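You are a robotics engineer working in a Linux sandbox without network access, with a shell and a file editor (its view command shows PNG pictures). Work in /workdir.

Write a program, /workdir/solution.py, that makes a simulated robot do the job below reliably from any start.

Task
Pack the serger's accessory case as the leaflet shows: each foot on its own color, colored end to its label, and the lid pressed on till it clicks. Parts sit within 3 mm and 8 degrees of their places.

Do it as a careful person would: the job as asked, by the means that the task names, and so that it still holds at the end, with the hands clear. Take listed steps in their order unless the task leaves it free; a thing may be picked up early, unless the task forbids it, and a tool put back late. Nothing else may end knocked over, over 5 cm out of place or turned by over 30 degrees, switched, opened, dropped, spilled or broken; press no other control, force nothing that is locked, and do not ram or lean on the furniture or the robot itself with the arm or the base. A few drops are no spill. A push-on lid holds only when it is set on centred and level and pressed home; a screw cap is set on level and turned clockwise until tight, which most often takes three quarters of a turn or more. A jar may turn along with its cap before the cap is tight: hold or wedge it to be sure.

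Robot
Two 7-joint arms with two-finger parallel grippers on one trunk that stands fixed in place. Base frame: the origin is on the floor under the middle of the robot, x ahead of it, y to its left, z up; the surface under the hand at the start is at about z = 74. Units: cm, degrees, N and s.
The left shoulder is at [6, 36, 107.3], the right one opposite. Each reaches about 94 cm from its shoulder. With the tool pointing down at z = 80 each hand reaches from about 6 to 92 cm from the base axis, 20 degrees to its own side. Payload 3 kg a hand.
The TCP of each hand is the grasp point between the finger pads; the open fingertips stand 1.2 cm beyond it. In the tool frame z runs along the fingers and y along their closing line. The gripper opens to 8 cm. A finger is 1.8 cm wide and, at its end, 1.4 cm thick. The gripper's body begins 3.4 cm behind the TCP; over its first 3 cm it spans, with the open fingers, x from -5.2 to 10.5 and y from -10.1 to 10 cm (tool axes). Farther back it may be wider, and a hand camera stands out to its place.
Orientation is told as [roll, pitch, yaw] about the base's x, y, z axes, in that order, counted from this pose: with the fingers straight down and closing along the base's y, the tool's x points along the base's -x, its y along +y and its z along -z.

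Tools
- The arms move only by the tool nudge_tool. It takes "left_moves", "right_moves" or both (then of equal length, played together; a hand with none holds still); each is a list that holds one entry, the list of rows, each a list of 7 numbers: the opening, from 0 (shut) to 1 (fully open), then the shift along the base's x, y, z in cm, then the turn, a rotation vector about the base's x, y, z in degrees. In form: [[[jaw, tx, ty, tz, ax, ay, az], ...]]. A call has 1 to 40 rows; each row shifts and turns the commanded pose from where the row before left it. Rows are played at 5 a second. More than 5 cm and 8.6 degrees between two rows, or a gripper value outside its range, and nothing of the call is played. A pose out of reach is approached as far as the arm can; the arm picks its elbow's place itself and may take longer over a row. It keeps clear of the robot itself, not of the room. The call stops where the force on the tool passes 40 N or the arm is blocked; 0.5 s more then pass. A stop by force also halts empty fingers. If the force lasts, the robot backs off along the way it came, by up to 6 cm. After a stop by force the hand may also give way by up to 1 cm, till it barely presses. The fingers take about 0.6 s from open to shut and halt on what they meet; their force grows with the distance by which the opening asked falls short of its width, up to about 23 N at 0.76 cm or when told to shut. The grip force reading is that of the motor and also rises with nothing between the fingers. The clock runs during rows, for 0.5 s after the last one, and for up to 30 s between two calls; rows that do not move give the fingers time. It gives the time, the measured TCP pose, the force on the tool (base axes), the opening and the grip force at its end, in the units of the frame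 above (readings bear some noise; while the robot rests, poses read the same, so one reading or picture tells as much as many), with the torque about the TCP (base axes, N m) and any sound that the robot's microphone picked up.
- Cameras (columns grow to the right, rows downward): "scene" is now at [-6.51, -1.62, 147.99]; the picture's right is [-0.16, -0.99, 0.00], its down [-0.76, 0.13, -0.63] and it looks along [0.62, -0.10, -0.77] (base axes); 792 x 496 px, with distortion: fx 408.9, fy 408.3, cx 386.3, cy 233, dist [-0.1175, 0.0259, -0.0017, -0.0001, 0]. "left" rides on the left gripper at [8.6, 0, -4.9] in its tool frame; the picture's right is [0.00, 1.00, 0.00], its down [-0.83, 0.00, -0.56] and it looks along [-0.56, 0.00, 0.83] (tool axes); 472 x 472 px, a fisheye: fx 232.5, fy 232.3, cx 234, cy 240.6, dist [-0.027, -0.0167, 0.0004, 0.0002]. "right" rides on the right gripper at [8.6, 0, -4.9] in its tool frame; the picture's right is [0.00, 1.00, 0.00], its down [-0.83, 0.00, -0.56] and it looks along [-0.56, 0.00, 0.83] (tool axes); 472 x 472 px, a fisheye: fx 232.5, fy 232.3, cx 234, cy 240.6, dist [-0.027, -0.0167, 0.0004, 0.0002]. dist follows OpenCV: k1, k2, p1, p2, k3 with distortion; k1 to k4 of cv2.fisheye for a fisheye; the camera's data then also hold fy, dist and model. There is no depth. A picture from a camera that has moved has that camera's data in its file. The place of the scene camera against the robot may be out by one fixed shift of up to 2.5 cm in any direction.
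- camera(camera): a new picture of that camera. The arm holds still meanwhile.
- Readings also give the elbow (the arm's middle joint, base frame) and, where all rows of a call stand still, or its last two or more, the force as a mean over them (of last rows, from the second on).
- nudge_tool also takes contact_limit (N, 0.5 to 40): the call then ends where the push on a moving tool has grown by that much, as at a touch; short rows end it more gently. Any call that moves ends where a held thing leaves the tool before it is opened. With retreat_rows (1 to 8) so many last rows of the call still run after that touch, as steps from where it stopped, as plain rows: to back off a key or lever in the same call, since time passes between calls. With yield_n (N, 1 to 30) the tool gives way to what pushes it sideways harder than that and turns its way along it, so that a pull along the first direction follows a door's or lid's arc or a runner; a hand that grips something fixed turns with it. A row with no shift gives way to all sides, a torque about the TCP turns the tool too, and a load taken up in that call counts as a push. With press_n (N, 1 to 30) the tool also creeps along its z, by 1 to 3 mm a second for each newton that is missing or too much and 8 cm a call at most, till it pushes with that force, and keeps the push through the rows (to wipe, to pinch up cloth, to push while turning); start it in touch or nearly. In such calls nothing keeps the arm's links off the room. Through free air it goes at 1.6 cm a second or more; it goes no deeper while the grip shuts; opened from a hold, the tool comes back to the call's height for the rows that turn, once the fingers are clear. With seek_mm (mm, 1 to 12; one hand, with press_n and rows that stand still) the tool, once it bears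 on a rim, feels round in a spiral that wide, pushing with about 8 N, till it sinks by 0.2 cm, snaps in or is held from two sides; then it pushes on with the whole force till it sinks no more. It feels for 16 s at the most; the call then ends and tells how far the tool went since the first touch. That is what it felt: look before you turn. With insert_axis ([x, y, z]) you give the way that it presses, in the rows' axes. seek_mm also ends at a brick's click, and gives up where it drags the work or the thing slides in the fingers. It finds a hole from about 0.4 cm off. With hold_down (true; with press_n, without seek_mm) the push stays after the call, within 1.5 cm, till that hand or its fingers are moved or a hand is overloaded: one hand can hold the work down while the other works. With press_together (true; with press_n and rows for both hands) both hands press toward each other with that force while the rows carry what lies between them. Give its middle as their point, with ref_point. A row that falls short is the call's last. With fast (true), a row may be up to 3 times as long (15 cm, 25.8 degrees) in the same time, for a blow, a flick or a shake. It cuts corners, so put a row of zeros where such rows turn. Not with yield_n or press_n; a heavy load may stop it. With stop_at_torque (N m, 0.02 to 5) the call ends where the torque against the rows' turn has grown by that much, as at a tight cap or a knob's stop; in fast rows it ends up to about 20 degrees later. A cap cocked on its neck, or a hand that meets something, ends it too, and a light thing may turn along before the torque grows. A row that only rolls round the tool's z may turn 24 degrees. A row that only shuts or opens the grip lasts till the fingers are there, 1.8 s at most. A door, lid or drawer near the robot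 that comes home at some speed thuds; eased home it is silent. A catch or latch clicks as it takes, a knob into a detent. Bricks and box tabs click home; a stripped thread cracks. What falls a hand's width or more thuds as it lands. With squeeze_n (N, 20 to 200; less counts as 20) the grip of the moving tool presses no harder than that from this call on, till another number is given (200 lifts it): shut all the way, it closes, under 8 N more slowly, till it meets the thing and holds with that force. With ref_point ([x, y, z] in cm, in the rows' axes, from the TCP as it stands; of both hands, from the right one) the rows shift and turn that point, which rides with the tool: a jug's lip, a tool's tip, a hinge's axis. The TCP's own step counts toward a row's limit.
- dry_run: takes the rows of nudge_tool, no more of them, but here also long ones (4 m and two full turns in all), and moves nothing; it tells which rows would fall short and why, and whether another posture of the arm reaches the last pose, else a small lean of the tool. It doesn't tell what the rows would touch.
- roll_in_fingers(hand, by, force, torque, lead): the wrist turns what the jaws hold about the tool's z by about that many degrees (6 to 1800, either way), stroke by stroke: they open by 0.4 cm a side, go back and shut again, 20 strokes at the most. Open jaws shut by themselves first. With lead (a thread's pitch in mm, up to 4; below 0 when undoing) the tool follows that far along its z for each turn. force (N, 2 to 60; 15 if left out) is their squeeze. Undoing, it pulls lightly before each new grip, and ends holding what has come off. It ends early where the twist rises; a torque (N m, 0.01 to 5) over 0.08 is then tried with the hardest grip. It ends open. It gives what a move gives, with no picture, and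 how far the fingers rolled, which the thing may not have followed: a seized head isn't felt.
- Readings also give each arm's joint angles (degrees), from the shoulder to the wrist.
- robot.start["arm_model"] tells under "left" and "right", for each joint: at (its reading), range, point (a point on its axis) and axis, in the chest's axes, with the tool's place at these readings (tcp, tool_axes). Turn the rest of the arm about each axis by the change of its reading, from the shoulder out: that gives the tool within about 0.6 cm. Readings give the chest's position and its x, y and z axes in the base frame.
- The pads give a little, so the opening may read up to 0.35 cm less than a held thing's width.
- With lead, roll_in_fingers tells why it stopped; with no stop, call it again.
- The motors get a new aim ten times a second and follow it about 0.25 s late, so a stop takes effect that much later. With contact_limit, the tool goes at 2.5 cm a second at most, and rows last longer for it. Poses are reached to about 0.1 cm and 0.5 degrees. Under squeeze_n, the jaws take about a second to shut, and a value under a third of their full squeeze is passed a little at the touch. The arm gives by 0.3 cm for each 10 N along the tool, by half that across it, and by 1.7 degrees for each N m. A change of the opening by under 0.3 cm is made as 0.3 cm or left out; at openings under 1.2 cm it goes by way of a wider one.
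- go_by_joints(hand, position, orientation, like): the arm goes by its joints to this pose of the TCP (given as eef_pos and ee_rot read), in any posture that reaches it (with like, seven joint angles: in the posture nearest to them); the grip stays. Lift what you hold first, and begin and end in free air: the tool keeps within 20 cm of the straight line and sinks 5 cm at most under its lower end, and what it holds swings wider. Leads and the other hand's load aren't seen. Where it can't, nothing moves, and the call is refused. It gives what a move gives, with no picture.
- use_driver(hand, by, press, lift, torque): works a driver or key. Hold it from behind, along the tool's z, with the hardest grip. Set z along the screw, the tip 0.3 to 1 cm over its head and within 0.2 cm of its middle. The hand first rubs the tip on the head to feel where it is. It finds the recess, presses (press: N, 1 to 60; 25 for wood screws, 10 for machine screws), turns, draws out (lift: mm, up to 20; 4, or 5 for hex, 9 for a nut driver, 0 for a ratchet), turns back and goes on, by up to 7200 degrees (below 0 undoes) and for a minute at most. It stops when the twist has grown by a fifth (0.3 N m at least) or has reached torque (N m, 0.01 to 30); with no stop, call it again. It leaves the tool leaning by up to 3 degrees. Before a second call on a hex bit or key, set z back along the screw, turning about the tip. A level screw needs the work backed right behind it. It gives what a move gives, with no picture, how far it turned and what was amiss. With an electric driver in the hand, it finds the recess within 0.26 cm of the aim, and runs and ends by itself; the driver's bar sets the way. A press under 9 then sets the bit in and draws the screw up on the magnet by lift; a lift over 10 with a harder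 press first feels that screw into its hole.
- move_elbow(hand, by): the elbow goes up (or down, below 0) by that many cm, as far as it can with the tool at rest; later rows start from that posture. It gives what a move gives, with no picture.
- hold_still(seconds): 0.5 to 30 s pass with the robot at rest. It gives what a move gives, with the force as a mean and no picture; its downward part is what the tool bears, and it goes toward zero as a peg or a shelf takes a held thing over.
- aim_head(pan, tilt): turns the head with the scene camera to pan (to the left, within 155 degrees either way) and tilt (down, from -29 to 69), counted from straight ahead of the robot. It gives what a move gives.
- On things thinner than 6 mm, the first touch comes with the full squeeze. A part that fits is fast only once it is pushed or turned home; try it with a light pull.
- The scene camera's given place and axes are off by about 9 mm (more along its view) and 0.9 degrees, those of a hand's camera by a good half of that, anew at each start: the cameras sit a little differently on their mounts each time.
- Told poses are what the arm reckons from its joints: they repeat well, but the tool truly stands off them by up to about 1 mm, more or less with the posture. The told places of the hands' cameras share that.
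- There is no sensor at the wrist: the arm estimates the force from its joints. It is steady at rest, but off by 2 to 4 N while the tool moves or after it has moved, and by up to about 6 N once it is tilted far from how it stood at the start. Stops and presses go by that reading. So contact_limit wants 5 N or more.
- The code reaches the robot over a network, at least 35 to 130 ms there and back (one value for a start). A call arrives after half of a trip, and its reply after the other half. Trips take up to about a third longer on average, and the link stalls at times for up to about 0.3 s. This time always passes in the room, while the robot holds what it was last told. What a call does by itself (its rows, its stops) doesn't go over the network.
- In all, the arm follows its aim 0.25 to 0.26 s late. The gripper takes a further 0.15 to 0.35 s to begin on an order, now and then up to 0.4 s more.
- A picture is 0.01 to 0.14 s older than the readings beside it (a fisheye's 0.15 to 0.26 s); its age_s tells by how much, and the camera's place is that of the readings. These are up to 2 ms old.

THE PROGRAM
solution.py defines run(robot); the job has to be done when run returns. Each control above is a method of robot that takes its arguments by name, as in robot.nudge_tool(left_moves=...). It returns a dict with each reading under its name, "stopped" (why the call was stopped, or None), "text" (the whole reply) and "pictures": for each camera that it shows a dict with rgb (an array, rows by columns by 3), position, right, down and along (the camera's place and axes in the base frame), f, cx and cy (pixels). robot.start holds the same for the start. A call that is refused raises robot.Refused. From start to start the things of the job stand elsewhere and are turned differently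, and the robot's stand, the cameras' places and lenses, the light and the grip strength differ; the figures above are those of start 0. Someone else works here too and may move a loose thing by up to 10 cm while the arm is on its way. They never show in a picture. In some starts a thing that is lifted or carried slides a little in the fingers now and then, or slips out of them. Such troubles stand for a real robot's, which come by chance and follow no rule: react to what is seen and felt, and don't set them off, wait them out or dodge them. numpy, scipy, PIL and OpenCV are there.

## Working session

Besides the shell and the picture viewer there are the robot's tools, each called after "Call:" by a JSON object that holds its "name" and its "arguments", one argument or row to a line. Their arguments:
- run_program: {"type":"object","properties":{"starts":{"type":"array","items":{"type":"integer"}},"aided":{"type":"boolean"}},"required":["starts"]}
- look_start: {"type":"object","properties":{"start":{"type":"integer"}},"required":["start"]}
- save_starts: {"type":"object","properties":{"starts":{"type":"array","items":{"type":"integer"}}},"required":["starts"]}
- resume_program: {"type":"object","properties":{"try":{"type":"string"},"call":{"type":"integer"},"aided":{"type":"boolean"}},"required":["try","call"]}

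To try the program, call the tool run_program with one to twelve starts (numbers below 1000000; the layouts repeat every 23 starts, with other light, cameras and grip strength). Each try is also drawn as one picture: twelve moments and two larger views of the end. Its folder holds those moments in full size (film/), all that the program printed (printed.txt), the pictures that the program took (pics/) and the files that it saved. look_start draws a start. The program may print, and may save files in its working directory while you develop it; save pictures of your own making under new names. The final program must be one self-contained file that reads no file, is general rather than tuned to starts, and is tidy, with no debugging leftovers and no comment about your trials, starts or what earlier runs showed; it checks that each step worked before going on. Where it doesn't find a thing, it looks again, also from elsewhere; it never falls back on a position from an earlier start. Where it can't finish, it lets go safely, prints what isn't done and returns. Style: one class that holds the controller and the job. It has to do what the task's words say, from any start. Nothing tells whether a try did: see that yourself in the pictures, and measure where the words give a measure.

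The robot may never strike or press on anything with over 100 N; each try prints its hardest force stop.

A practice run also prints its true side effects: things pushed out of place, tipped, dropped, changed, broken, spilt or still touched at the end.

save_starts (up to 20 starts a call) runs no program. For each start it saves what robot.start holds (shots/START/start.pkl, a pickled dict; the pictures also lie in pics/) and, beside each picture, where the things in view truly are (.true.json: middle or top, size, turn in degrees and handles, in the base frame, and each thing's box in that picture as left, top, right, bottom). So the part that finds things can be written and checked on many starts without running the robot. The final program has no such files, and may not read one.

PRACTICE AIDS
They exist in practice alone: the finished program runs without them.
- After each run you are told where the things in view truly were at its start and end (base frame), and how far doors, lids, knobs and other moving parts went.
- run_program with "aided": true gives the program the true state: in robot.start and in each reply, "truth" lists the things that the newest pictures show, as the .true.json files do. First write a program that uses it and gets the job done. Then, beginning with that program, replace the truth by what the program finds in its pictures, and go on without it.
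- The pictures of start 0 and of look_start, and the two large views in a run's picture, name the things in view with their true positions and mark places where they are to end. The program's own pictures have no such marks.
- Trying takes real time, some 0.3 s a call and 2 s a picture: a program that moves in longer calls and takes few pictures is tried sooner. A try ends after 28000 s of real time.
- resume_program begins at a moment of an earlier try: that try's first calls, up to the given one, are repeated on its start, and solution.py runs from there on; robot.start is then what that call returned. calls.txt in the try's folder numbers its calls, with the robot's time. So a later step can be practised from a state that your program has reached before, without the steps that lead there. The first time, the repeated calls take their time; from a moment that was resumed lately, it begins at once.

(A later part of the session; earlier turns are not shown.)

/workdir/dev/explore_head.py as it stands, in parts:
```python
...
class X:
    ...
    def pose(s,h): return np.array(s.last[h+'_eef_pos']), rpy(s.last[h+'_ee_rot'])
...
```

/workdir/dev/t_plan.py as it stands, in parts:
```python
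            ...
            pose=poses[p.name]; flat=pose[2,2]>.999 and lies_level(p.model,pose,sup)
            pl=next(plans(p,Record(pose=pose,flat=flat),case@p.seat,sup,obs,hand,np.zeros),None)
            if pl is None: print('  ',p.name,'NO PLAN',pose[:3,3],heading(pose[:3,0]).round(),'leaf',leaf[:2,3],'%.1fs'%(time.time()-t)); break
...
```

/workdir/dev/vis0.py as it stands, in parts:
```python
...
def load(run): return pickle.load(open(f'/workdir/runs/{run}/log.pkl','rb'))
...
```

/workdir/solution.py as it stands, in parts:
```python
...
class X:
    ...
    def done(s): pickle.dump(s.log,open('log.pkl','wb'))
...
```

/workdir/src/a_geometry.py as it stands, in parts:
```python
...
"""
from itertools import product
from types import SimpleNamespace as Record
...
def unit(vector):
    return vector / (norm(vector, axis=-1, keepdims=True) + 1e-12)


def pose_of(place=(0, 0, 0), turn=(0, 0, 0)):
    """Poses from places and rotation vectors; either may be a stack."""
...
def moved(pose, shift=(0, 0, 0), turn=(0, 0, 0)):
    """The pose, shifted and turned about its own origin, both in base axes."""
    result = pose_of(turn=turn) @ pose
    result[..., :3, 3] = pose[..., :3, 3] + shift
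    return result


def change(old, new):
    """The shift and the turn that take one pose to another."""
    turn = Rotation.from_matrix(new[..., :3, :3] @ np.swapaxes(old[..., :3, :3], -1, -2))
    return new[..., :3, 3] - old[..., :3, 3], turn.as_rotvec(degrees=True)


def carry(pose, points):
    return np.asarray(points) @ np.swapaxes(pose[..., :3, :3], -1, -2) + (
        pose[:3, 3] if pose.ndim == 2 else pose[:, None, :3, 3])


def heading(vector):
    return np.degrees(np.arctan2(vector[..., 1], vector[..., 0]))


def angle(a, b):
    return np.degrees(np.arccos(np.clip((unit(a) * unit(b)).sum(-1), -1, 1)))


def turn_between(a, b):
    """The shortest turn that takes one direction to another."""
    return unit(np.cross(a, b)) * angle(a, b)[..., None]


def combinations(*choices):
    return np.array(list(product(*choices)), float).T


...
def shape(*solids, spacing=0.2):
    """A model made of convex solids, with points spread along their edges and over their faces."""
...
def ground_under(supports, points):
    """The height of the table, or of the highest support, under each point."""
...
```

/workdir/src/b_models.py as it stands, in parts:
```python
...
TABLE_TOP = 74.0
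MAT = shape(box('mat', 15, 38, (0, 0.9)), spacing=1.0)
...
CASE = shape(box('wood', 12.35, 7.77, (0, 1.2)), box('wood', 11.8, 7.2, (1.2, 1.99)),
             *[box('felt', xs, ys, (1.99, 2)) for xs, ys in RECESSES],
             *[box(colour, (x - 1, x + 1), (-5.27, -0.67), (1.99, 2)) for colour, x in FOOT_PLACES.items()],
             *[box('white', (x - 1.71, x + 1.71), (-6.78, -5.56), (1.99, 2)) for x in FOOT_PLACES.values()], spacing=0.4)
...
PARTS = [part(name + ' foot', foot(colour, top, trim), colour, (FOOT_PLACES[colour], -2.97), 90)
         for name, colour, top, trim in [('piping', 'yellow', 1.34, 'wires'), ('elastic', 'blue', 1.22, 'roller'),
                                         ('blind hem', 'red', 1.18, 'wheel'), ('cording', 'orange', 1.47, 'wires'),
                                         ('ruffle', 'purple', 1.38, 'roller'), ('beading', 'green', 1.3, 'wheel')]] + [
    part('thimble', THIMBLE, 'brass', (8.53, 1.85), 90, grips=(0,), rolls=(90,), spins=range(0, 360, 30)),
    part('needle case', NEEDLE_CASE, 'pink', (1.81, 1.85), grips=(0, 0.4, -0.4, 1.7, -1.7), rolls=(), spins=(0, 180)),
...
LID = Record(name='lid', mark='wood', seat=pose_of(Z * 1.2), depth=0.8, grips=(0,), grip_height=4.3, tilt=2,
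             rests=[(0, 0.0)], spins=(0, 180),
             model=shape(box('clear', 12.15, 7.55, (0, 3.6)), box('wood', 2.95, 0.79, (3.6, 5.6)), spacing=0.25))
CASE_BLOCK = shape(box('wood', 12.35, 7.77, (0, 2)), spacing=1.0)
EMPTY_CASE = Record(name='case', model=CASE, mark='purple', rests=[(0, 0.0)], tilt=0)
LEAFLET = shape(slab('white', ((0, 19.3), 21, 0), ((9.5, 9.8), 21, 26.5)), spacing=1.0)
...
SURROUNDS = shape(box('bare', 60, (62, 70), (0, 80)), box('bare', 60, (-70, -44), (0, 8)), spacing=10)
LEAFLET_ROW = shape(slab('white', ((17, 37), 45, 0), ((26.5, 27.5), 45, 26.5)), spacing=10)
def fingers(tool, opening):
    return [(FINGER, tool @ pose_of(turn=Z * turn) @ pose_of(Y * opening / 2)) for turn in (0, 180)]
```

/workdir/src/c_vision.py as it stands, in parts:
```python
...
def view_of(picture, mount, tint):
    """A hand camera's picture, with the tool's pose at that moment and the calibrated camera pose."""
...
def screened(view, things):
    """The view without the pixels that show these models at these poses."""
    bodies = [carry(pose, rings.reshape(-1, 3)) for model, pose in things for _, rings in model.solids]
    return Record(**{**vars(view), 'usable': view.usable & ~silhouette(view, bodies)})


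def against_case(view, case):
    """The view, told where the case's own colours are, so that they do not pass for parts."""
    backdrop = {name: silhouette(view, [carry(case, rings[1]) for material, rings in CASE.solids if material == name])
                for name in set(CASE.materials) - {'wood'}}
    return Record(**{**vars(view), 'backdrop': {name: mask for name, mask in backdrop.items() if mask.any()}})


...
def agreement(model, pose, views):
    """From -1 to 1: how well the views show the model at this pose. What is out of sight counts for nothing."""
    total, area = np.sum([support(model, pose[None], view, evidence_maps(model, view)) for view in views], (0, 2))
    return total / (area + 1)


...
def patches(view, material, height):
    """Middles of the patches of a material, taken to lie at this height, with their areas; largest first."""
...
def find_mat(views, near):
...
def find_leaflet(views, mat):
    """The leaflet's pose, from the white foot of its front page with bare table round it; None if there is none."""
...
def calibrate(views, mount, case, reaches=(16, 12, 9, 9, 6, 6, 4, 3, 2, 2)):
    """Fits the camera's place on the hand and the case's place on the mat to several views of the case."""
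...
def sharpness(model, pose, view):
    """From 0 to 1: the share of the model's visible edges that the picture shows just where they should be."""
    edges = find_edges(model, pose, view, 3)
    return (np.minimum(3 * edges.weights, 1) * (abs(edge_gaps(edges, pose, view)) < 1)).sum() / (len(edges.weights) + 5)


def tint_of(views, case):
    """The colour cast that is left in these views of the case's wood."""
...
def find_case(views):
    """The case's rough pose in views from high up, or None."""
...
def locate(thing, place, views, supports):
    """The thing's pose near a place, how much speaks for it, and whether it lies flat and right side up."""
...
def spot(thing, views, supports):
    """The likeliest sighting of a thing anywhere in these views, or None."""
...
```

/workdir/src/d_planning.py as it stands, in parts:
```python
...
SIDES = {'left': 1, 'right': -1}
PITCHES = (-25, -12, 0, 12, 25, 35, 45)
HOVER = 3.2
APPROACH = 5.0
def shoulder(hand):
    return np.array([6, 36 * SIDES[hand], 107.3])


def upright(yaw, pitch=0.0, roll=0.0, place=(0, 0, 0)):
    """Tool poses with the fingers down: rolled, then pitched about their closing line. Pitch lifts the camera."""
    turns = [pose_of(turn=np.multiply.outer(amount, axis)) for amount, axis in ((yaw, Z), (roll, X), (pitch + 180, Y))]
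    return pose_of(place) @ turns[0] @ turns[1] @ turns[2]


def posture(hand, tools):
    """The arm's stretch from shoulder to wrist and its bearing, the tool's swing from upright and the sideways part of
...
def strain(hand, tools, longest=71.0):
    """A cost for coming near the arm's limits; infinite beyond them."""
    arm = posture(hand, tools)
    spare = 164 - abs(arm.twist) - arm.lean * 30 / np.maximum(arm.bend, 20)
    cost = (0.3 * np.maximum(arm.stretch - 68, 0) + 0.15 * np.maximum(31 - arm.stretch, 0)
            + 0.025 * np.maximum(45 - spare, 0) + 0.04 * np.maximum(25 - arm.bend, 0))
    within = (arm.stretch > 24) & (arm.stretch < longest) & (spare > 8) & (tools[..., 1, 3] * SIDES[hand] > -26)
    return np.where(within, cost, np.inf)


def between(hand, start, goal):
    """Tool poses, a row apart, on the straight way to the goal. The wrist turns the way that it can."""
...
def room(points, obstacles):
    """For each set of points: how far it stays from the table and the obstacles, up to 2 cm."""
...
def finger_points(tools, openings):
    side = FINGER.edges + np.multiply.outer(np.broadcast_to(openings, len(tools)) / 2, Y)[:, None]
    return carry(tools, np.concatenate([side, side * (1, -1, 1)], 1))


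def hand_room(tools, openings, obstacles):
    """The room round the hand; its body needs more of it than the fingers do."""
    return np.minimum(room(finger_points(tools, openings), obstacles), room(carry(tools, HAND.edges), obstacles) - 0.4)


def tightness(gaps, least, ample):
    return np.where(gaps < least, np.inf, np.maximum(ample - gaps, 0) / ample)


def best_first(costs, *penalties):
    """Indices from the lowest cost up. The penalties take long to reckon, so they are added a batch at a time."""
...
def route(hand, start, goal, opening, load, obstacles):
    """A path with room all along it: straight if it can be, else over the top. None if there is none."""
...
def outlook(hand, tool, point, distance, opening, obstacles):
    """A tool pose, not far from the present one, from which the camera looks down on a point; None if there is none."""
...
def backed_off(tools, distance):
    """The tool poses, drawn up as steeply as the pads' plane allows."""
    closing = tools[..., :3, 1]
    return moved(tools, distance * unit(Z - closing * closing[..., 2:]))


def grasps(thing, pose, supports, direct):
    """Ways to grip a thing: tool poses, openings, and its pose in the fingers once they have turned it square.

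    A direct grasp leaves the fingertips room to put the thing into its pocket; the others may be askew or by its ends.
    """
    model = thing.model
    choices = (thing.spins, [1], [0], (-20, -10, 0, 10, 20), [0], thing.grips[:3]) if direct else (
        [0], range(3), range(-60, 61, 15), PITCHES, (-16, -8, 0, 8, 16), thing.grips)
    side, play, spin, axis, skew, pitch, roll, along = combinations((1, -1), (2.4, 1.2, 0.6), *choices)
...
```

```bash
cd /workdir && python3 - <<'E'
s=open('src/d_planning.py').read()
i=s.index("def grasps(")
s=s[:i]+'''def square_grips(thing):
    """Grips across a flat-lying thing that leave the fingertips room to put it into its pocket."""
    side, play, spin, pitch, along = combinations((1, -1), (2.4, 1.2, 0.6), thing.spins, (-20, -10, 0, 10, 20),
                                                  thing.grips[:3])
    none = 0 * side
    return Record(side=side, play=play, spin=spin, pitch=pitch, along=along, axis=np.ones(len(side), int), skew=none,
                  roll=none, shift=none, reach=0.25,
                  costs=abs(pitch) / 25 + 0.8 * abs(along - thing.grips[0]) + 0.5 / play)


def free_grips(thing, pose, random, count=40000):
    """Grips drawn at random: also by the ends, askew, tilted or off centre."""
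    axis = random.choice(np.flatnonzero(abs(pose[2, :3]) < 0.7), count)
    skew, roll, shift = random.uniform(-1, 1, (3, count)) ** 3 * [np.where(axis, 75, 18), [16] * count, [3] * count]
    pitch, play = random.uniform(*PITCH_RANGE, count), random.choice((2.4, 1.2, 0.6), count)
    along = np.where(axis, random.choice(thing.grips, count), 0)
    return Record(side=random.choice((1, -1), count), play=play, spin=0 * play, pitch=pitch, along=along, axis=axis,
                  skew=skew, roll=roll, shift=shift, reach=0.5,
                  costs=(abs(pitch) / 60 + abs(along - thing.grips[0]) / 4 + 0.5 / play + abs(skew) / 25 + abs(roll) / 30
                         + abs(shift) / 3 + 0.6 * (axis == 0)))


def grasps(thing, pose, supports, grips):
    """For each grip: the tool's pose, its opening, and the thing's pose in the fingers once they have turned it square."""
    poses = pose @ pose_of(turn=np.outer(grips.spin, Z))
    across = grips.side[:, None] * poses[np.arange(len(poses)), :3, grips.axis]
    middle = carry(poses, (np.outer(grips.along, X) + thing.grip_height * Z)[:, None])[:, 0]
    tools = upright(heading(across) - 90 + grips.skew, grips.pitch, grips.roll)
    tools = moved(tools, middle - 0.85 * tools[:, :3, 2] + 0.75 * tools[:, 2, :1] * tools[:, :3, 0])
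    lowest = carry(tools, [(-0.9, 0, 1.22), (0.9, 0, 1.22)])[..., 2].min(1)
    tools = moved(tools, np.outer(middle[:, 2] - grips.reach - lowest, Z))

    def span(places):
        points = carry((inv(tools) @ places).astype(np.float32), outline)
        inside = np.where(abs(points[..., 0]) < 1.3, points[..., 1], 0)
        return inside.min(1), inside.max(1)

    outline = thing.model.edges[thing.model.edges[:, 2] > thing.grip_height - 0.7].astype(np.float32)
    outline = outline[np.unique(np.round(outline / (0.4, 0.2, 0.7)), axis=0, return_index=True)[1]]
    squared = pose_of(middle, turn_between(across, tools[:, :3, 1])) @ pose_of(-middle) @ poses
    (low, high), (first, last) = span(poses), span(squared)
    openings = np.minimum(high - low + grips.play + 2 * abs(grips.shift), 8)
    held = pose_of(np.outer(-(first + last) / 2, Y)) @ inv(tools) @ squared
    tools = tools @ pose_of(np.outer((low + high) / 2 + grips.shift, Y))

    tips = carry(tools, np.stack([np.c_[x + 0 * openings, sign * (openings / 2 + y), 1.22 + 0 * openings]
                                  for x, y, sign in product((-1.1, 1.1), (-0.2, 1.6), (-1, 1))], 1))
    raised = np.maximum(0.2 - (tips[..., 2] - ground_under(supports, tips)).min(1), 0)
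    lifts = pose_of(np.outer(raised, Z))
    costs = grips.costs + 4 * abs(across[:, 2] - tools[:, 2, 1]) + np.where(raised < 0.55, 3 * raised, np.inf)
    return Record(tools=lifts @ tools, openings=openings, widths=last - first, held=inv(lifts @ tools) @ tools @ held,
                  sweeping=abs(grips.skew) / 10 + abs(grips.shift) > 0.5, costs=costs)


def levelling_pitch(held):
    """The pitch of the tool that brings a held thing nearest to upright, and how far off that leaves it."""
    up = held[..., :3, 2]
    pitch = np.clip(np.degrees(np.arctan2(up[..., 0], -up[..., 2])), *PITCH_RANGE)
    return pitch, angle((upright(0.0, pitch) @ held)[..., :3, 2], Z)


def pick_penalties(thing, pose, options, obstacles):
    """Costs for a lack of room on the way down to a grasp, and for what the thing sweeps as the fingers move it."""
    def descent(distance):
        return lambda chosen: tightness(hand_room(backed_off(options.tools[chosen], distance), options.openings[chosen],
                                                  [*obstacles, (thing.model, pose)]), 0.08, 0.4) / 2

    def sweep(chosen):
        points = thing.model.edges[::3]
        before = room(carry(pose[None], points) + 0.4 * Z, obstacles)
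        after = room(carry(options.tools[chosen] @ options.held[chosen], points) + 0.4 * Z, obstacles)
        return np.where(options.sweeping[chosen] & (after < np.minimum(before, 0.1) - 0.1), np.inf, 0)

    return [descent(0), sweep, descent(1), descent(2.5), descent(APPROACH)]


def resting_place(hand, thing, held, opening, origin, seat, supports, obstacles):
    """A tool pose that sets a held thing down as upright as it can, on a free level place from which it can be seated."""
    x, y, yaw = combinations(range(40, 80, 3), range(-28, 37, 4), range(0, 360, 20))
    tools = upright(yaw, levelling_pitch(held)[0] + 0 * yaw)
    tools = moved(tools, np.c_[x, y, TABLE_TOP + 0 * x] - (tools @ held)[:, :3, 3])
    rests = pose_of((tools @ held)[:, :3, 3], np.outer(heading((tools @ held)[:, :3, 0]), Z))
    grips = upright(np.array([0.0, 180.0]), place=Z * (thing.grip_height + 1))
    onward = np.min([strain(other, rests @ grip, 69) + np.minimum(strain(other, seat @ grip), 4)
                     for other in SIDES for grip in grips], 0)
    costs = (strain(hand, tools) + 2 * np.minimum(onward, 5) + np.maximum(abs(x - 54) - 10, 0) / 20
             + np.hypot(x - origin[0], y - origin[1]) / 60 + angle(rests[:, :3, 0], seat[:3, 0]) / 200)
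    margin = thing.model.high[:2] + np.clip(13 - thing.model.high[:2].max(), 0, 3)
    plot = np.array([(*(margin * shares), 0) for shares in product(np.linspace(-1, 1, 7), repeat=2)])

    def free_and_level(chosen):
        points = carry(rests[chosen], plot)
        ground = ground_under(supports, points)
        lowest = np.minimum(carry(tools[chosen] @ held, thing.model.corners)[..., 2].min(1) - 0.1,
                            finger_points(tools[chosen], opening)[..., 2].min(1) - 0.25)
        tools[chosen, 2, 3] += ground.max(1) - lowest
        points[..., 2] = ground + 1
        usable = (np.ptp(ground, axis=1) == 0) & (ground.max(1) < TABLE_TOP + 1) & (points[..., 0].min(1) > 32)
        return np.where(usable, tightness(room(points, obstacles), 0.8, 0.8), np.inf)

    def roomy(chosen):
        later = np.min([room(carry(rests[chosen] @ grip, HAND.edges), obstacles) for grip in grips], 0)
        return tightness(hand_room(tools[chosen], opening, obstacles), 0.1, 0.2) + tightness(later, 1, 2)

    return next((tools[i] for i in best_first(costs, free_and_level, roomy)), None)


def plans(thing, pose, flat, seat, supports, obstacles, preferred, random):
    """Plans to take a thing to its seat, best first; then plans to put it where that will be possible."""
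    for direct in (True, False, False, False)[not flat:]:
        options = grasps(thing, pose, supports, square_grips(thing) if direct else free_grips(thing, pose, random))
        count, goals = len(options.costs), seat @ inv(options.held)
        costs = np.concatenate([options.costs + strain(hand, options.tools, 71.0 if direct else 71.6)
                                + (strain(hand, goals, 70.3) if direct else levelling_pitch(options.held)[1] / 8)
                                + 0.5 * (hand != preferred) for hand in SIDES])
        penalties = pick_penalties(thing, pose, options, obstacles)
        if direct:
            penalties.append(lambda chosen: tightness(hand_room(moved(goals[chosen], 0.3 * Z), options.widths[chosen] + 0.3,
                                                                obstacles), -0.1, 0.3))
        ranked = best_first(costs, *[lambda chosen, penalty=penalty: penalty(chosen % count) for penalty in penalties])
        for i in islice(ranked, 10):
            hand, i = list(SIDES)[i // count], i % count
            goal = goals[i] if direct else resting_place(hand, thing, options.held[i], min(options.widths[i] + 1.5, 8),
                                                         pose[:3, 3], seat, supports, obstacles)
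            if goal is not None:
                yield Record(thing=thing, hand=hand, direct=direct, grasp=options.tools[i], opening=options.openings[i],
                             width=options.widths[i], held=options.held[i], goal=goal)
'''
s=s.replace("PITCHES = (-25, -12, 0, 12, 25, 35, 45)","PITCH_RANGE = (-27, 45)")
s=s.replace('''    spare = 164 - abs(arm.twist) - arm.lean * 30 / np.maximum(arm.bend, 20)
''','''    spare = 164 - abs(arm.twist)
''').replace("0.025 * np.maximum(45 - spare, 0)","0.025 * np.maximum(45 - spare + arm.lean * 30 / np.maximum(arm.bend, 20), 0)\n           ")
s=s.replace("            + 0.04 * np","            + 0.04 * np").replace("\n            + 0.04","\n            + 0.04")
open('src/d_planning.py','w').write(s)
a=open('src/a_geometry.py').read().replace("from itertools import product","from itertools import islice, product"); open('src/a_geometry.py','w').write(a)
s=open('dev/t_plan.py').read()
s=s.replace("plans(p,Record(pose=pose,flat=flat),case@p.seat,sup,obs,hand,np.zeros)","plans(p,pose,flat or p is LID,case@p.seat,sup,obs,hand,np.random.default_rng(0))")
open('dev/t_plan.py','w').write(s)
E
(python3 dev/t_plan.py 4 6 9 12 14 1 2 > tmp/o0.txt 2>&1 & python3 dev/t_plan.py 17 18 20 22 13 16 > tmp/o1.txt 2>&1; wait); cat tmp/o0.txt tmp/o1.txt | sed 's/ RELOC//; s/ open / o/; s/pitch /p/g; s/roll /r/; s/skew /s/; s/ -> \[.*\]//' | cut -c1-150
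```

```text
layout 4
   beading foot l ax1 s17 p32 r2 o5.3/1.8 at -0.3 tipz 0.70 str 71.3 tw -131 p45 str 42.0 tw -96 tilt 2 1.0s
   thimble l ax1 s0 p-7 r-0 o4.3/1.9 at 0.0 tipz 0.25 str 48.4 tw -52 p-7 str 43.5 tw -117 tilt 0 0.9s
   needle case l ax0 s5 p30 r-0 o8.0/5.7 at -0.2 tipz 0.22 str 71.6 tw -120 p30 str 40.8 tw -97 tilt 0 1.0s
   oil bottle r ax0 s1 p-27 r0 o8.0/6.3 at -0.1 tipz 0.65 str 64.8 tw 104 p45 str 67.1 tw 86 tilt 18 1.5s
   needle inserter l ax0 s12 p-26 r-0 o8.0/6.8 at 0.1 tipz 0.29 str 71.6 tw 31 p-26 str 36.0 tw 68 tilt 0 0.9s
   lid r direct ax1 s180 p-0 r0 o8.0/15.1 at -0.0 tipz 4.05 str 61.5 tw 18 p-0 str 61.4 tw -22 tilt 0 0.1s
layout 6
   piping foot l ax0 s0 p-9 r0 o6.8/4.4 at 0.0 tipz 0.20 str 66.1 tw 42 p-9 str 56.3 tw -117 tilt 0 1.1s
   needle inserter l ax0 s0 p-21 r0 o8.0/6.8 at -0.0 tipz 0.27 str 69.8 tw 7 p-21 str 51.8 tw -50 tilt 0 0.9s
   looper brush l ax1 s16 p-15 r-0 o4.1/1.2 at -2.3 tipz 0.25 str 67.0 tw 16 p-15 str 50.5 tw -23 tilt 0 3.2s
   lid r direct ax1 s1 p-0 r0 o8.0/15.1 at -0.0 tipz 4.27 str 60.7 tw -34 p1 str 55.4 tw -101 tilt 0 0.1s
layout 9
   cording foot l ax1 s1 p45 r-0 o6.3/1.8 at -0.5 tipz 0.30 str 70.1 tw -153 p45 str 44.1 tw -94 tilt 0 1.1s
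   thimble l ax0 s1 p-15 r-0 o4.3/1.8 at 0.0 tipz 0.37 str 68.0 tw 62 p45 str 59.0 tw 101 tilt 36 1.0s
   needle case l direct ax1 s180 p-0 r0 o2.1/1.5 at 0.0 tipz 0.42 str 68.7 tw -7 p-0 str 62.3 tw -9 tilt 0 0.1s
   lid r direct ax1 s180 p-0 r0 o8.0/15.1 at 0.0 tipz 4.05 str 52.0 tw 50 p-0 str 55.1 tw -15 tilt 0 0.1s
layout 12
   piping foot l ax0 s1 p-14 r-0 o6.8/4.4 at 0.0 tipz 0.18 str 67.9 tw 30 p-14 str 54.7 tw 99 tilt 0 1.2s
   ruffle foot l ax0 s13 p36 r-0 o8.0/4.4 at 1.0 tipz 0.72 str 71.2 tw -91 p45 str 55.9 tw -34 tilt 1 1.1s
   needle case l ax1 s0 p40 r-0 o3.9/1.5 at -0.2 tipz 0.25 str 69.8 tw -83 p40 str 52.6 tw -5 tilt 0 1.1s
   looper brush NO PLAN [93.103 22.22  74.   ] 82.0 leaf [94.351 -7.368] 4.8s
   lid r direct ax1 s0 p-0 r0 o8.0/15.1 at -0.0 tipz 4.05 str 65.3 tw -30 p-0 str 66.9 tw -11 tilt 0 0.1s
layout 14
   thimble l ax0 s0 p-21 r-0 o4.2/1.8 at -0.0 tipz 0.27 str 70.9 tw 49 p-21 str 57.7 tw -110 tilt 0 1.3s
   looper brush r ax1 s1 p-2 r-0 o4.8/1.2 at 0.3 tipz 0.25 str 67.6 tw 14 p-2 str 51.4 tw -81 tilt 0 1.4s
   lid r direct ax1 s180 p-0 r0 o8.0/15.1 at 0.0 tipz 4.05 str 53.7 tw 59 p-0 str 60.6 tw -8 tilt 0 0.3s
layout 1
   piping foot l ax0 s16 p-22 r-0 o6.7/4.4 at -0.1 tipz 0.38 str 68.0 tw 78 p45 str 42.3 tw -1 tilt 23 1.0s
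   needle inserter l ax1 s0 p-1 r-0 o3.7/1.2 at 0.3 tipz 0.25 str 67.9 tw -10 p-1 str 52.4 tw 120 tilt 0 1.1s
   looper brush r ax1 s0 p-1 r-0 o8.0/1.2 at 0.9 tipz 0.23 str 65.3 tw -21 p-1 str 64.4 tw 107 tilt 0 1.1s
   lid r direct ax1 s0 p-0 r0 o8.0/15.1 at 0.0 tipz 4.05 str 51.8 tw 45 p-0 str 52.2 tw -31 tilt 0 0.3s
layout 2
   blind hem foot l ax1 s1 p8 r-0 o4.2/1.8 at -0.0 tipz 0.19 str 41.2 tw 47 p8 str 51.6 tw -41 tilt 0 1.3s
   looper brush r ax1 s54 p29 r-0 o8.0/1.6 at 1.1 tipz 0.32 str 67.5 tw -75 p29 str 44.1 tw -9 tilt 0 8.5s
   lid l direct ax1 s0 p-10 r0 o8.0/15.1 at -0.0 tipz 4.05 str 67.9 tw 57 p-10 str 52.9 tw -20 tilt 0 0.2s
layout 17
   piping foot NO PLAN [94.1 28.5 74. ] -74.0 leaf [89.5  2.4] 3.2s
   cording foot l ax0 s0 p1 r0 o6.8/4.4 at -0.0 tipz 0.20 str 56.7 tw -26 p1 str 50.5 tw -31 tilt 0 1.3s
   looper brush r ax1 s0 p-7 r-0 o7.2/1.2 at 0.9 tipz 0.24 str 71.3 tw -27 p-7 str 44.9 tw -22 tilt 0 0.8s
   lid r direct ax1 s0 p-0 r0 o8.0/15.1 at 0.0 tipz 4.05 str 55.5 tw 51 p-0 str 61.9 tw -13 tilt 0 0.1s
layout 18
   elastic foot l ax1 s1 p7 r0 o4.2/1.8 at 0.0 tipz 0.20 str 44.3 tw -14 p7 str 52.6 tw 45 tilt 0 1.7s
   blind hem foot l ax1 s0 p37 r0 o4.2/1.8 at -0.4 tipz 0.27 str 71.4 tw -114 p37 str 43.7 tw -100 tilt 0 1.2s
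   needle inserter NO PLAN [91.301 25.91  74.   ] 83.0 leaf [89.5  0.2] 10.2s
   looper brush r ax1 s8 p-14 r8 o2.0/1.2 at 0.3 tipz 0.35 str 67.5 tw -32 p-14 str 43.1 tw -107 tilt 0 16.8s
   lid r direct ax1 s180 p-0 r0 o8.0/15.1 at 0.0 tipz 4.05 str 52.6 tw -23 p-0 str 64.7 tw -10 tilt 0 0.0s
layout 20
   blind hem foot l ax0 s0 p0 r-0 o6.8/4.4 at -0.0 tipz 0.20 str 66.4 tw -108 p0 str 50.8 tw 113 tilt 0 1.1s
   beading foot l ax0 s6 p5 r0 o6.9/4.4 at 0.0 tipz 0.20 str 66.9 tw -39 p5 str 50.5 tw -33 tilt 0 1.3s
   oil bottle l ax0 s0 p-21 r0 o8.0/6.3 at -0.1 tipz 0.19 str 71.0 tw -1 p-21 str 57.3 tw -110 tilt 0 1.5s
   looper brush r ax1 s26 p17 r0 o4.9/1.2 at 0.9 tipz 0.26 str 64.5 tw -53 p17 str 38.2 tw 71 tilt 0 1.9s
   lid r direct ax1 s180 p-0 r0 o8.0/15.1 at 0.0 tipz 4.05 str 49.4 tw -24 p-0 str 60.6 tw -8 tilt 0 0.1s
layout 22
   blind hem foot l ax0 s0 p-21 r-0 o6.8/4.4 at 0.0 tipz 0.22 str 69.6 tw 1 p-21 str 57.7 tw -110 tilt 0 1.2s
   looper brush r ax1 s10 p-17 r0 o4.4/1.2 at 0.3 tipz 0.26 str 65.1 tw 24 p-17 str 67.7 tw -120 tilt 0 1.2s
   lid r direct ax1 s176 p10 r0 o8.0/15.1 at 0.0 tipz 4.82 str 41.1 tw -22 p11 str 63.2 tw -5 tilt 0 0.1s
layout 13
   beading foot l ax0 s1 p-27 r0 o6.8/4.4 at -0.0 tipz 0.39 str 35.8 tw 48 p45 str 46.1 tw 87 tilt 18 0.8s
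   needle case l direct ax1 s0 p-0 r0 o2.1/1.5 at 0.0 tipz 0.42 str 70.7 tw -31 p-0 str 63.7 tw -14 tilt 0 0.0s
   looper brush l ax1 s32 p-24 r-0 o8.0/1.2 at -0.1 tipz 0.28 str 68.0 tw 14 p-24 str 60.9 tw -125 tilt 0 1.6s
   lid r direct ax1 s0 p-0 r0 o8.0/15.1 at 0.0 tipz 4.05 str 51.4 tw 31 p-0 str 61.9 tw -13 tilt 0 0.0s
layout 16
   elastic foot l ax1 s0 p6 r0 o4.2/1.8 at -0.0 tipz 0.20 str 44.4 tw -6 p6 str 48.8 tw -114 tilt 0 0.7s
   looper brush r ax1 s1 p-15 r-1 o7.3/1.2 at 0.9 tipz 0.28 str 64.1 tw -28 p-15 str 67.1 tw -17 tilt 0 2.9s
   lid r direct ax1 s180 p-0 r0 o8.0/15.1 at 0.0 tipz 4.05 str 51.8 tw 45 p-0 str 53.2 tw -29 tilt 0 0.2s
```

```bash
cd /workdir && python3 - <<'E'
s=open('src/d_planning.py').read()
s=s.replace('''    outline = thing.model.edges[thing.model.edges[:, 2] > thing.grip_height - 0.7].astype(np.float32)
    outline = outline[np.unique(np.round(outline / (0.4, 0.2, 0.7)), axis=0, return_index=True)[1]]
''','''    outline = np.vstack([thing.model.corners, thing.model.edges]).astype(np.float32)
    outline = outline[outline[:, 2] > thing.grip_height - 0.65]
    outline = outline[np.unique(np.round(outline / (0.4, 0.2, 0.7)), axis=0, return_index=True)[1]]
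''')
s=s.replace("def plans(thing, pose, flat, seat, supports, obstacles, preferred, random):","def plans(thing, pose, flat, seat, supports, obstacles, active, tool, random):")
s=s.replace("+ 0.5 * (hand != preferred) for hand in SIDES])","+ (angle(options.tools[:, :3, 0], tool[:3, 0]) / 400 if hand == active else 0.8)\n                                for hand in SIDES])")
open('src/d_planning.py','w').write(s)
s=open('dev/t_plan.py').read()
s=s.replace("hand,np.random.default_rng(0))","hand,upright(0.),np.random.default_rng(0))")
open('dev/t_plan.py','w').write(s)
E
cat > src/e_packer.py <<'E'

# ----------------------------------------------------------------------------------------------- the job

ATTEMPTS = 8
# Roll, pitch and yaw of the views from which a hand's camera is calibrated.
CALIBRATION_VIEWS = [(0, 0, 70), (25, 0, 20), (-22, 0, 20), (0, 22, -40), (0, -18, -80), (0, 0, -140), (0, 0, 0)]
# Places to look at, from the mat's middle, so that all of the work area is seen.
SURVEY = [(15, -30), (-3, -30), (-24, -30), (-24, -8), (15, -8), (15, 14), (15, 38), (-3, 38), (-24, 38), (-24, 14), (-3, 14)]


class Packer:
    """Finds the parts, seats them one by one and presses the lid on. A step that fails raises RuntimeError."""

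    def __init__(self, robot):
        self.robot, self.reading, self.hand = robot, robot.start, 'right'
        self.hands = {}
        for hand in SIDES:
            told = view_of(robot.start['pictures'][hand], MOUNT, USUAL_TINT).tool
            self.hands[hand] = Record(mount=MOUNT, tint=USUAL_TINT, opening=8.0, aim=told,
                                      offset=told[:3, 3] - robot.start[hand + '_eef_pos'])
        self.mat = self.case = self.leaflet = self.load = None
        self.poses, self.packed = {}, []
        self.random = np.random.default_rng(0)

    # What is known

    @property
    def arm(self):
        return self.hands[self.hand]

    def tool(self):
        turn = Rotation.from_euler('xyz', self.reading[self.hand + '_ee_rot'], degrees=True).as_rotvec(degrees=True)
        return pose_of(self.reading[self.hand + '_eef_pos'] + self.arm.offset, turn) @ upright(0.0)

    def width(self):
        return self.reading[self.hand + '_grip_width']

    def push(self):
        return self.reading.get(self.hand + '_mean force', self.reading[self.hand + '_wrist_force'])[2]

    def supports(self):
        return [(MAT, self.mat), (CASE_BLOCK, self.case)]

    def others(self, thing=None):
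        """The models and poses of the parts and the lid, except for one of them."""
        poses = {**self.poses, **{name: self.case @ THINGS[name].seat for name in self.packed}}
        return [(THINGS[name].model, pose) for name, pose in poses.items() if THINGS[name] is not thing]

    def obstacles(self, thing=None):
        if self.mat is None:
            return []
        leaflet = (LEAFLET_ROW, self.mat) if self.leaflet is None else (LEAFLET, self.leaflet)
        return [*self.supports(), (SURROUNDS, self.mat), leaflet, *self.others(thing)]

    def cleared(self, view, thing=None):
        """The view without what is known to be something other than this thing."""
        leaflet = [] if self.leaflet is None else [(LEAFLET, self.leaflet)]
        case = [(CASE_BLOCK, self.case)] if thing is LID else []
        return against_case(screened(view, self.others(thing) + leaflet + case), self.case)

    # Moving

    def rows(self, path):
        shifts, turns = change(np.concatenate([self.arm.aim[None], path[:-1]]), path)
        return {self.hand + '_moves': [np.c_[np.full(len(path), self.arm.opening / 8), shifts, turns].tolist()]}

    def play(self, path, still=0, **options):
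        """Moves along a path and then rests for some rows. Tells whether nothing stopped the hand."""
        path = np.concatenate([path, path[-1:].repeat(still, 0)])
        for start in range(0, len(path), 40):
            self.reading = self.robot.nudge_tool(**self.rows(path[start:start + 40]), **options)
            self.arm.aim = path[:start + 40][-1]
            shift, turn = change(self.arm.aim, self.tool())
            failed = self.reading['stopped'] or abs(self.push()) < 5 and (norm(shift) > 0.5 or norm(turn) > 3)
            if failed:
                self.arm.aim = self.tool()
            if self.load and self.width() < 0.4:
                self.poses[self.load.thing.name], self.load = self.tool() @ self.load.held, None
                raise RuntimeError('it slipped from the fingers')
            if failed:
                return False
        return True

    def glide(self, goal, still=0, **options):
        return self.play(between(self.hand, self.arm.aim, goal), still, **options)

    def rise(self, height):
        self.glide(backed_off(self.arm.aim, height))

    def travel(self, goal, still=0):
        thing = self.load and self.load.thing
        path = route(self.hand, self.arm.aim, goal, self.arm.opening or self.width(), self.load, self.obstacles(thing))
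        if path is None or not self.play(path, still):
            raise RuntimeError('the way is blocked')

    def set_jaws(self, opening):
        self.arm.opening = min(opening, 8)
        self.play(self.arm.aim[None])

    def park(self):
        self.travel(upright(0.0, place=(42, 40 * SIDES[self.hand], 102)))

    def use(self, hand):
        if hand != self.hand:
            self.park()
            self.hand = hand

    def can_follow(self, *goals):
        legs = [between(self.hand, a, b) for a, b in zip((self.arm.aim, *goals), goals)]
        try:
            reply = self.robot.dry_run(**self.rows(np.concatenate([leg[(len(leg) - 1) % 5::5] for leg in legs])))
        except self.robot.Refused:
            return False
        return not any(key.endswith('would fall short') for key in reply)

    # Looking

    def look(self):
        view = view_of(self.robot.camera(camera=self.hand)['pictures'][self.hand], self.arm.mount, self.arm.tint)
        return screened(view, fingers(view.tool, self.width()))

    def look_at(self, point, distance):
        """A view of a point, taken by the hand in use unless the other one has it much easier."""
        nearer = min(SIDES, key=lambda hand: norm(point - shoulder(hand)))
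        if not self.load and (norm((point - shoulder(self.hand))[:2]) > 80 or point[1] * SIDES[self.hand] < -18):
            self.use(nearer)
        if not self.load:
            self.arm.opening = 8.0
        goal = outlook(self.hand, self.arm.aim, point, distance + 4 * bool(self.load), 8, self.obstacles())
        if goal is None:
            raise RuntimeError('there is no view of it')
        self.travel(goal, still=1)
        return self.look()

    def get_bearings(self):
        """Finds the case and the mat roughly, from high up with both hands."""
        for forward, height in ((48, 100), (56, 104), (42, 104)):
            views = []
            for hand, side in SIDES.items():
                self.hand = hand
                self.glide(upright(0.0, place=(forward, 21 * side, height)), still=1)
                views.append(self.look())
            self.case = find_case(views)
            if self.case is not None:
                self.mat = find_mat(views, self.case[:3, 3])
                self.hand = 'left'
                self.park()
                self.hand = 'right'
                return
        raise RuntimeError('the case is not to be seen')

    def calibrate_camera(self):
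        """Finds where the camera of the hand in use sits on it, and its colour cast, from views of the case."""
        views, middle, side = [], carry(self.case, Z * 2), SIDES[self.hand]
        back, up = combinations(range(0, 25, 2), range(0, 9, 2))
        shifts = np.outer(back, unit((shoulder(self.hand) - middle) * (1, 1, 0))) + np.outer(up, Z)
        for roll, pitch, yaw in CALIBRATION_VIEWS:
            tool = upright(heading(middle - shoulder(self.hand)) + yaw * side, pitch, roll * side)
            tools = pose_of(shifts + middle - carry(tool @ MOUNT, Z * 21)) @ tool
            usable = np.isfinite(strain(self.hand, tools, 70)) & (hand_room(tools, 8, self.obstacles()) > 1.5)
            usable &= tools[:, 2, 3] > TABLE_TOP + 9.5
            if usable.any():
                self.travel(tools[np.where(usable, back + up, np.inf).argmin()], still=2)
                views.append(self.look())
        mount, case = calibrate(views, self.arm.mount, self.case)
        if len(views) < 5 or min(sharpness(CASE, case, view) for view in views) < 0.3:
            raise RuntimeError('the views of the case do not agree')
        self.arm.mount, self.arm.tint, self.case = mount, self.arm.tint + tint_of(views, case), case

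    def survey(self):
        """Looks over the work area and notes where the mat, the leaflet and all loose things are."""
        places = carry(self.mat, [(x, y, 1) for x, y in SURVEY])
        views = [self.look_at(place, 24) for place in places[::1 if self.hand == 'right' else -1]]
        self.mat = find_mat(views, self.mat[:3, 3])
        self.leaflet = find_leaflet(views, self.mat)
        self.poses = {}
        for thing in sorted(THINGS.values(), key=lambda thing: -thing.model.high[0]):
            if thing.name not in self.packed:
                self.note(thing, spot(thing, [self.cleared(view, thing) for view in views], self.supports()))

    def note(self, thing, sighting):
        """Keeps a sighting if it is convincing, and tells whether it is."""
        convincing = sighting is not None and sighting.worth > 1.5
        if convincing:
            self.poses[thing.name] = sighting.pose
        return convincing

    def find_case_again(self):
        for distance in (26, 32):
            view = self.look_at(self.case[:3, 3], distance)
            case = find_case([view])
            if case is not None:
                self.case = fit(CASE, case, [screened(view, self.others())], ON_GROUND, reaches=(9, 6, 4, 3, 2))
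                return
        raise RuntimeError('the case is not to be seen')

    def hunt(self, thing):
        """Finds a thing again: first round where it last was, then everywhere."""
        last = self.poses.pop(thing.name, None)
        if last is not None:
            view = self.look_at(np.r_[last[:2, 3], TABLE_TOP + 1.5], 24)
            if self.note(thing, spot(thing, [self.cleared(view, thing)], self.supports())):
                return
        self.find_case_again()
        self.survey()
        if thing.name not in self.poses:
            raise RuntimeError('it is not to be seen')

    def sight(self, thing, views):
        """The thing as seen near its noted place, the newest view first; None if it is not there."""
        views = [self.cleared(view, thing) for view in views]
        mark = carry(self.poses[thing.name], thing.model.skin[thing.model.paint == thing.mark].mean(0))
        near = [place for place, area in patches(views[0], thing.mark, mark[2]) if area > 0.4 and norm(place - mark) < 3.5]
        sighting = locate(thing, near[0] if near else mark, views, self.supports())
        sighting.agreement = agreement(thing.model, sighting.pose, views[:1])
        return sighting if sighting.agreement > 0.05 and self.note(thing, sighting) else None

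    def measure_load(self):
        """Measures, in one picture, the case and how the load sits in the fingers. Returns the tool's goal, or None
        if the case is not where it was."""
        view, thing = self.look(), self.load.thing
        loaded = view.tool @ self.load.held
        behind = screened(view, self.others(thing) + [(KNOB if thing is LID else thing.model, loaded)])
        case = fit(CASE, self.case, [behind], (0.5, 0.5, 0.2, 1, 1, 3), reaches=(10, 7, 5, 3, 2, 2))
        if sharpness(CASE, case, behind) < 0.3:
            return None
        seat = case @ thing.seat
        self.case = pose_of(np.r_[case[:2, 3], self.case[2, 3]], Z * heading(case[:3, 0]))
        loaded = fit(KNOB if thing is LID else thing.model, loaded, [view], (0.2, 0.05, 0.1, 0.3, 1.5, 0.3))
        self.load.held = inv(view.tool) @ loaded
        return pose_of(seat[:3, 3], Z * heading(seat[:3, 0])) @ inv(self.load.held)

    def is_seated(self, thing, view):
        return True

    # Handling

    def choose_plan(self, thing, sighting):
        """The best plan that the arm can follow. Its hand is taken into use."""
        for plan in plans(thing, sighting.pose, sighting.flat or thing is LID, self.case @ thing.seat, self.supports(),
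                          self.obstacles(thing), self.hand, self.arm.aim, self.random):
            self.use(plan.hand)
            above = backed_off(plan.grasp, APPROACH)
            if self.can_follow(above, plan.grasp, above, moved(plan.goal, HOVER * Z), plan.goal):
                return plan
        raise RuntimeError('there is no way to grip it')

    def approach(self, thing):
        """Brings a hand over the thing, looking twice on the way. Returns the plan, or None if the thing has gone."""
        views = [self.look_at(carry(self.poses[thing.name], Z * thing.grip_height), 15)]
        for last in (False, True):
            sighting = self.sight(thing, views)
            if sighting is None:
                return None
            plan = self.choose_plan(thing, sighting)
            self.arm.opening = plan.opening
            self.travel(backed_off(plan.grasp, APPROACH), still=1)
            if not last:
                views.insert(0, self.look())
        return plan

    def pick(self, plan):
        if not self.glide(plan.grasp, still=2, contact_limit=10):
            raise RuntimeError('the fingers met something')
        held = inv(self.tool()) @ plan.grasp @ plan.held
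        held[:3, :3], held[1, 3] = plan.held[:3, :3], plan.held[1, 3]
        self.set_jaws(0)
        if self.width() < 0.6 or plan.direct and abs(self.width() - plan.width) > 0.45:
            self.set_jaws(plan.opening)
            raise RuntimeError('the grip missed')
        self.load = Record(thing=plan.thing, held=held)
        self.rise(APPROACH)

    def let_go(self, play):
        self.poses[self.load.thing.name], self.load = self.tool() @ self.load.held, None
        self.set_jaws(self.width() + play)
        self.rise(APPROACH)

    def set_down(self, goal=None):
        """Puts the load down on a free place."""
        thing = self.load.thing
        if goal is None:
            goal = resting_place(self.hand, thing, self.load.held, min(self.width() + 1.5, 8), self.arm.aim[:3, 3],
                                 self.case @ thing.seat, self.supports(), self.obstacles(thing))
        if goal is None:
            raise RuntimeError('there is no free place')
        self.travel(moved(goal, HOVER * Z))
        self.glide(goal, contact_limit=8)
        self.let_go(1.5)

    def lower_into_seat(self):
        """Tells whether the load could be lowered to the floor of its seat."""
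        thing = self.load.thing
        for _ in range(4):
            self.travel(moved(self.case @ thing.seat @ inv(self.load.held), HOVER * Z), still=3)
            goal = self.measure_load()
            if goal is None:
                self.find_case_again()
                continue
            above = moved(goal, (thing.depth + 0.25) * Z)
            if self.glide(above, still=4, contact_limit=10):
                error = change(self.tool(), above)[0] * (1, 1, 0)
                self.play(moved(above, error)[None], still=3)
                resting = self.push()
                self.play(moved(above, error - np.outer(np.linspace(0, 1, 5)[1:], (thing.depth + 0.2) * Z)), still=2)
                self.last = (self.tool()[2, 3] - goal[2, 3], self.push() - resting, change(goal, self.tool()))
                if self.tool()[2, 3] - goal[2, 3] < thing.depth / 2:
                    return True
            self.rise(HOVER)
        return False

    def press_home(self):
        """Presses the lid down a little at a time and tells whether it clicked."""
        for _ in range(9):
            moving = self.glide(moved(self.arm.aim, -0.2 * Z))
            if self.reading.get('heard'):
                return True
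            if not moving or self.push() > 33:
                break
        return False

    def attempt(self, thing):
        """One go at seating a thing, or at putting it where the next go can."""
        plan = self.approach(thing) if thing.name in self.poses else None
        if plan is None:
            return self.hunt(thing)
        self.pick(plan)
        if not plan.direct:
            return self.set_down(plan.goal)
        if not self.lower_into_seat():
            raise RuntimeError('it does not go into its place')
        clicked = thing is not LID or self.press_home()
        self.glide(moved(self.arm.aim, Z * (self.tool()[2, 3] - self.arm.aim[2, 3])))
        self.let_go(1.5 if thing is LID else 0.55)
        if clicked and self.is_seated(thing, self.look()):
            self.packed.append(thing.name)

    def recover(self):
        """Gets the hand clear and empty after a step has failed."""
        self.rise(2)
        if self.load:
            self.set_down()

    def persist(self, step, done):
        """Repeats a step till it is done or the attempts are used up. Returns the last trouble."""
        trouble = None
        for _ in range(ATTEMPTS):
            if done():
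                return None
            try:
                if trouble:
                    self.recover()
                trouble = None
                step()
            except RuntimeError as error:
                trouble = error
                print('   TROUBLE', error)
        return None if done() else trouble or 'it does not stay in its place'

    def do_job(self):
        self.get_bearings()
        self.calibrate_camera()
        self.use('left')
        self.calibrate_camera()
        self.survey()
        for thing in THINGS.values():
            trouble = self.persist(lambda: self.attempt(thing), lambda: thing.name in self.packed)
            if trouble:
                print('Not done:', thing.name, trouble)
        self.park()


def run(robot):
    Packer(robot).do_job()
E
python3 - <<'E'
b=open('/workdir/src/b_models.py').read()
b=b.replace("CASE_BLOCK = shape(","KNOB = shape(LID.model.solids[1])\nTHINGS = {thing.name: thing for thing in [*PARTS, LID]}\nCASE_BLOCK = shape(")
open('/workdir/src/b_models.py','w').write(b)
E
cat > dev/tail.py <<'E'


# ---- development tracing
import pickle as _pickle, time as _time, sys as _sys, traceback as _tb
np.set_printoptions(precision=2, suppress=True, linewidth=200)
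_LOG, _TRUTH = [], {}
_NAMES = {'lid': 'accessory case lid', 'case': 'accessory case'}


def _true(name):
    return _TRUTH.get(_NAMES.get(name, name))


def _err(thing, pose):
    t = _true(thing.name)
    if not t: return ''
    e = carry(pose, (thing.model.low * (1, 1, 0) + thing.model.high) / 2) - t['centre']
    dy = (heading(pose[:3, 0]) - t['yaw'] - (90 if 'foot' in thing.name else 0) + 180) % 360 - 180
    if len(getattr(thing, 'spins', ())) > 1: dy = (dy + 90) % 180 - 90
    return 'err %s dyaw %.1f tilt %.1f/%d' % (e, 0 if thing.name == 'thimble' else dy, angle(pose[:3, 2], Z), t['tilt'])


class _Robot:
    def __init__(s, r): s.r, s.start, s.Refused, s.n, s.t, s.elbow = r, r.start, r.Refused, 0, 0, 0
    def __getattr__(s, name):
        def call(**kw):
            reply = getattr(s.r, name)(**kw); s.n += 1; s.t = reply.get('time', s.t)
            if name == 'camera':
                s.picture = reply['pictures']; s.truth = reply.get('truth', [])
                for t in s.truth: _TRUTH[t['name']] = t
            if name == 'nudge_tool':
                s.elbow = max(s.elbow, reply['left_elbow'][1])
                if reply['stopped'] or reply.get('heard') or 'short' in reply['text']:
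                    print('      !', s.n, reply['stopped'], reply.get('heard'), [l[:160] for l in reply['text'].split('\n') if 'short' in l])
            if name == 'dry_run' and 'fall short' in reply['text']: print('      dry:', reply['text'][:170])
            return reply
        return call


def _trace(name, after=None):
    inner = getattr(Packer, name)
    def outer(s, *a, **kw):
        t0 = _time.process_time()
        result = inner(s, *a, **kw)
        text = after(s, result, *a, **kw) if after else ''
        if text is not None: print('%4d %5.0fs %s %s %s (%.1fs)' % (s.robot.n, s.robot.t, s.hand[0], name, text, _time.process_time() - t0))
        return result
    setattr(Packer, name, outer)


def _looked(s, view):
    f, names = _sys._getframe(2), []
    while f and len(names) < 3:
        if f.f_code.co_name not in ('outer', '<listcomp>', '<lambda>', 'look_at'): names.append(f.f_code.co_name)
        f = f.f_back
    _LOG.append(dict(call=s.robot.n, where=names, hand=s.hand, picture=s.robot.picture[s.hand], truth=s.robot.truth, mount=s.arm.mount, tint=s.arm.tint,
                     width=s.width(), case=s.case, mat=s.mat, leaflet=s.leaflet, poses=dict(s.poses), packed=list(s.packed), thing=getattr(s, '_thing', None),
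                     held=s.load and s.load.held, joints=s.reading[s.hand + '_joint angles']))


def _planned(s, p, thing, sighting):
    a, b = posture(p.hand, p.grasp), posture(p.hand, p.goal); ax = abs(p.held[1, :3]).argmax()
    return '%s ax%d skew %.0f pitch %.0f roll %.0f open %.1f/%.1f str %.1f tw %.0f -> %s pitch %.0f tw %.0f' % (
        'direct' if p.direct else 'RELOC', ax, min(angle(sighting.pose[:3, ax], p.grasp[:3, 1]), angle(-sighting.pose[:3, ax], p.grasp[:3, 1])) * (thing.name != 'thimble'),
        np.degrees(np.arcsin(p.grasp[2, 0])), np.degrees(np.arcsin(p.grasp[2, 1])), p.opening, p.width, a.stretch, a.twist, (p.goal @ p.held)[:2, 3].round(), np.degrees(np.arcsin(p.goal[2, 0])), b.twist)


def _measured(s, goal):
    if goal is None: return 'CASE LOST'
    d = np.r_[change(np.eye(4), inv(_LOG[-1]['held']) @ s.load.held)]
    return 'held change %s %s; goal %s; case %s' % (d, _err(s.load.thing, s.tool() @ s.load.held), np.r_[change(moved(s.tool(), -HOVER * Z), goal)], _err(EMPTY_CASE, s.case))


_trace('look', _looked)
_trace('get_bearings', lambda s, r: 'case %s mat %s' % (_err(EMPTY_CASE, s.case) or s.case[:3, 3], s.mat[:3, 3]))
_trace('calibrate_camera', lambda s, r: '%s tint %s %s' % (np.r_[change(MOUNT, s.arm.mount)], s.arm.tint, _err(EMPTY_CASE, s.case)))
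_trace('survey', lambda s, r: 'mat %s leaflet %s true %s' % (s.mat[:3, 3], None if s.leaflet is None else carry(s.leaflet, X * 9.65), (_true('accessory case leaflet') or {}).get('centre')))
_trace('note', lambda s, r, thing, g: '%s %s' % (thing.name, g and 'w %.1f ag %.2f flat %d at %s %s' % (g.worth, getattr(g, 'agreement', 0), g.flat, g.pose[:3, 3].round(1), _err(thing, g.pose))))
_trace('sight', lambda s, r, thing, views: None if r else thing.name + ' NOT THERE')
_trace('choose_plan', _planned)
_trace('pick', lambda s, r, p: 'width %.2f/%.2f' % (s.width(), p.width))
_trace('measure_load', _measured)
_trace('lower_into_seat', lambda s, r: '%s %s' % (r, getattr(s, 'last', '')))
_trace('press_home', lambda s, r: '%s push %.1f z %.2f' % (r, s.push(), s.tool()[2, 3]))
_trace('is_seated', lambda s, r, thing, view: '%s %s %s' % (thing.name, r, _err(thing, s.case @ thing.seat)))
for _n in ('hunt', 'find_case_again', 'set_down', 'recover'): _trace(_n)
_attempt = Packer.attempt
def _named(s, thing):
    s._thing = thing.name
    return _attempt(s, thing)
Packer.attempt = _named


def run(robot):
    r = _Robot(robot)
    try:
        Packer(r).do_job()
    except Exception:
        _tb.print_exc(file=_sys.stdout)
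    print('END time %.0f calls %d pictures %d cpu %.0f elbow y %.0f' % (r.t, r.n, len(_LOG), _time.process_time(), r.elbow))
    _pickle.dump(_LOG, open('log.pkl', 'wb'))
E
cat > dev/build.py <<'E'
import glob,sys
text=''.join(open(f).read() for f in sorted(glob.glob('/workdir/src/[a-e]_*.py')))
if 'final' not in sys.argv: text+=open('/workdir/dev/tail.py').read()
for extra in sys.argv[1:]:
    if extra.endswith('.py'): text+=open(extra).read()
open('/workdir/solution.py','w').write(text); compile(text,'solution.py','exec'); print(len(text.split('\n')),'lines')
E
python3 dev/build.py && python3 -c "import solution"
```

```text
1325 lines
```

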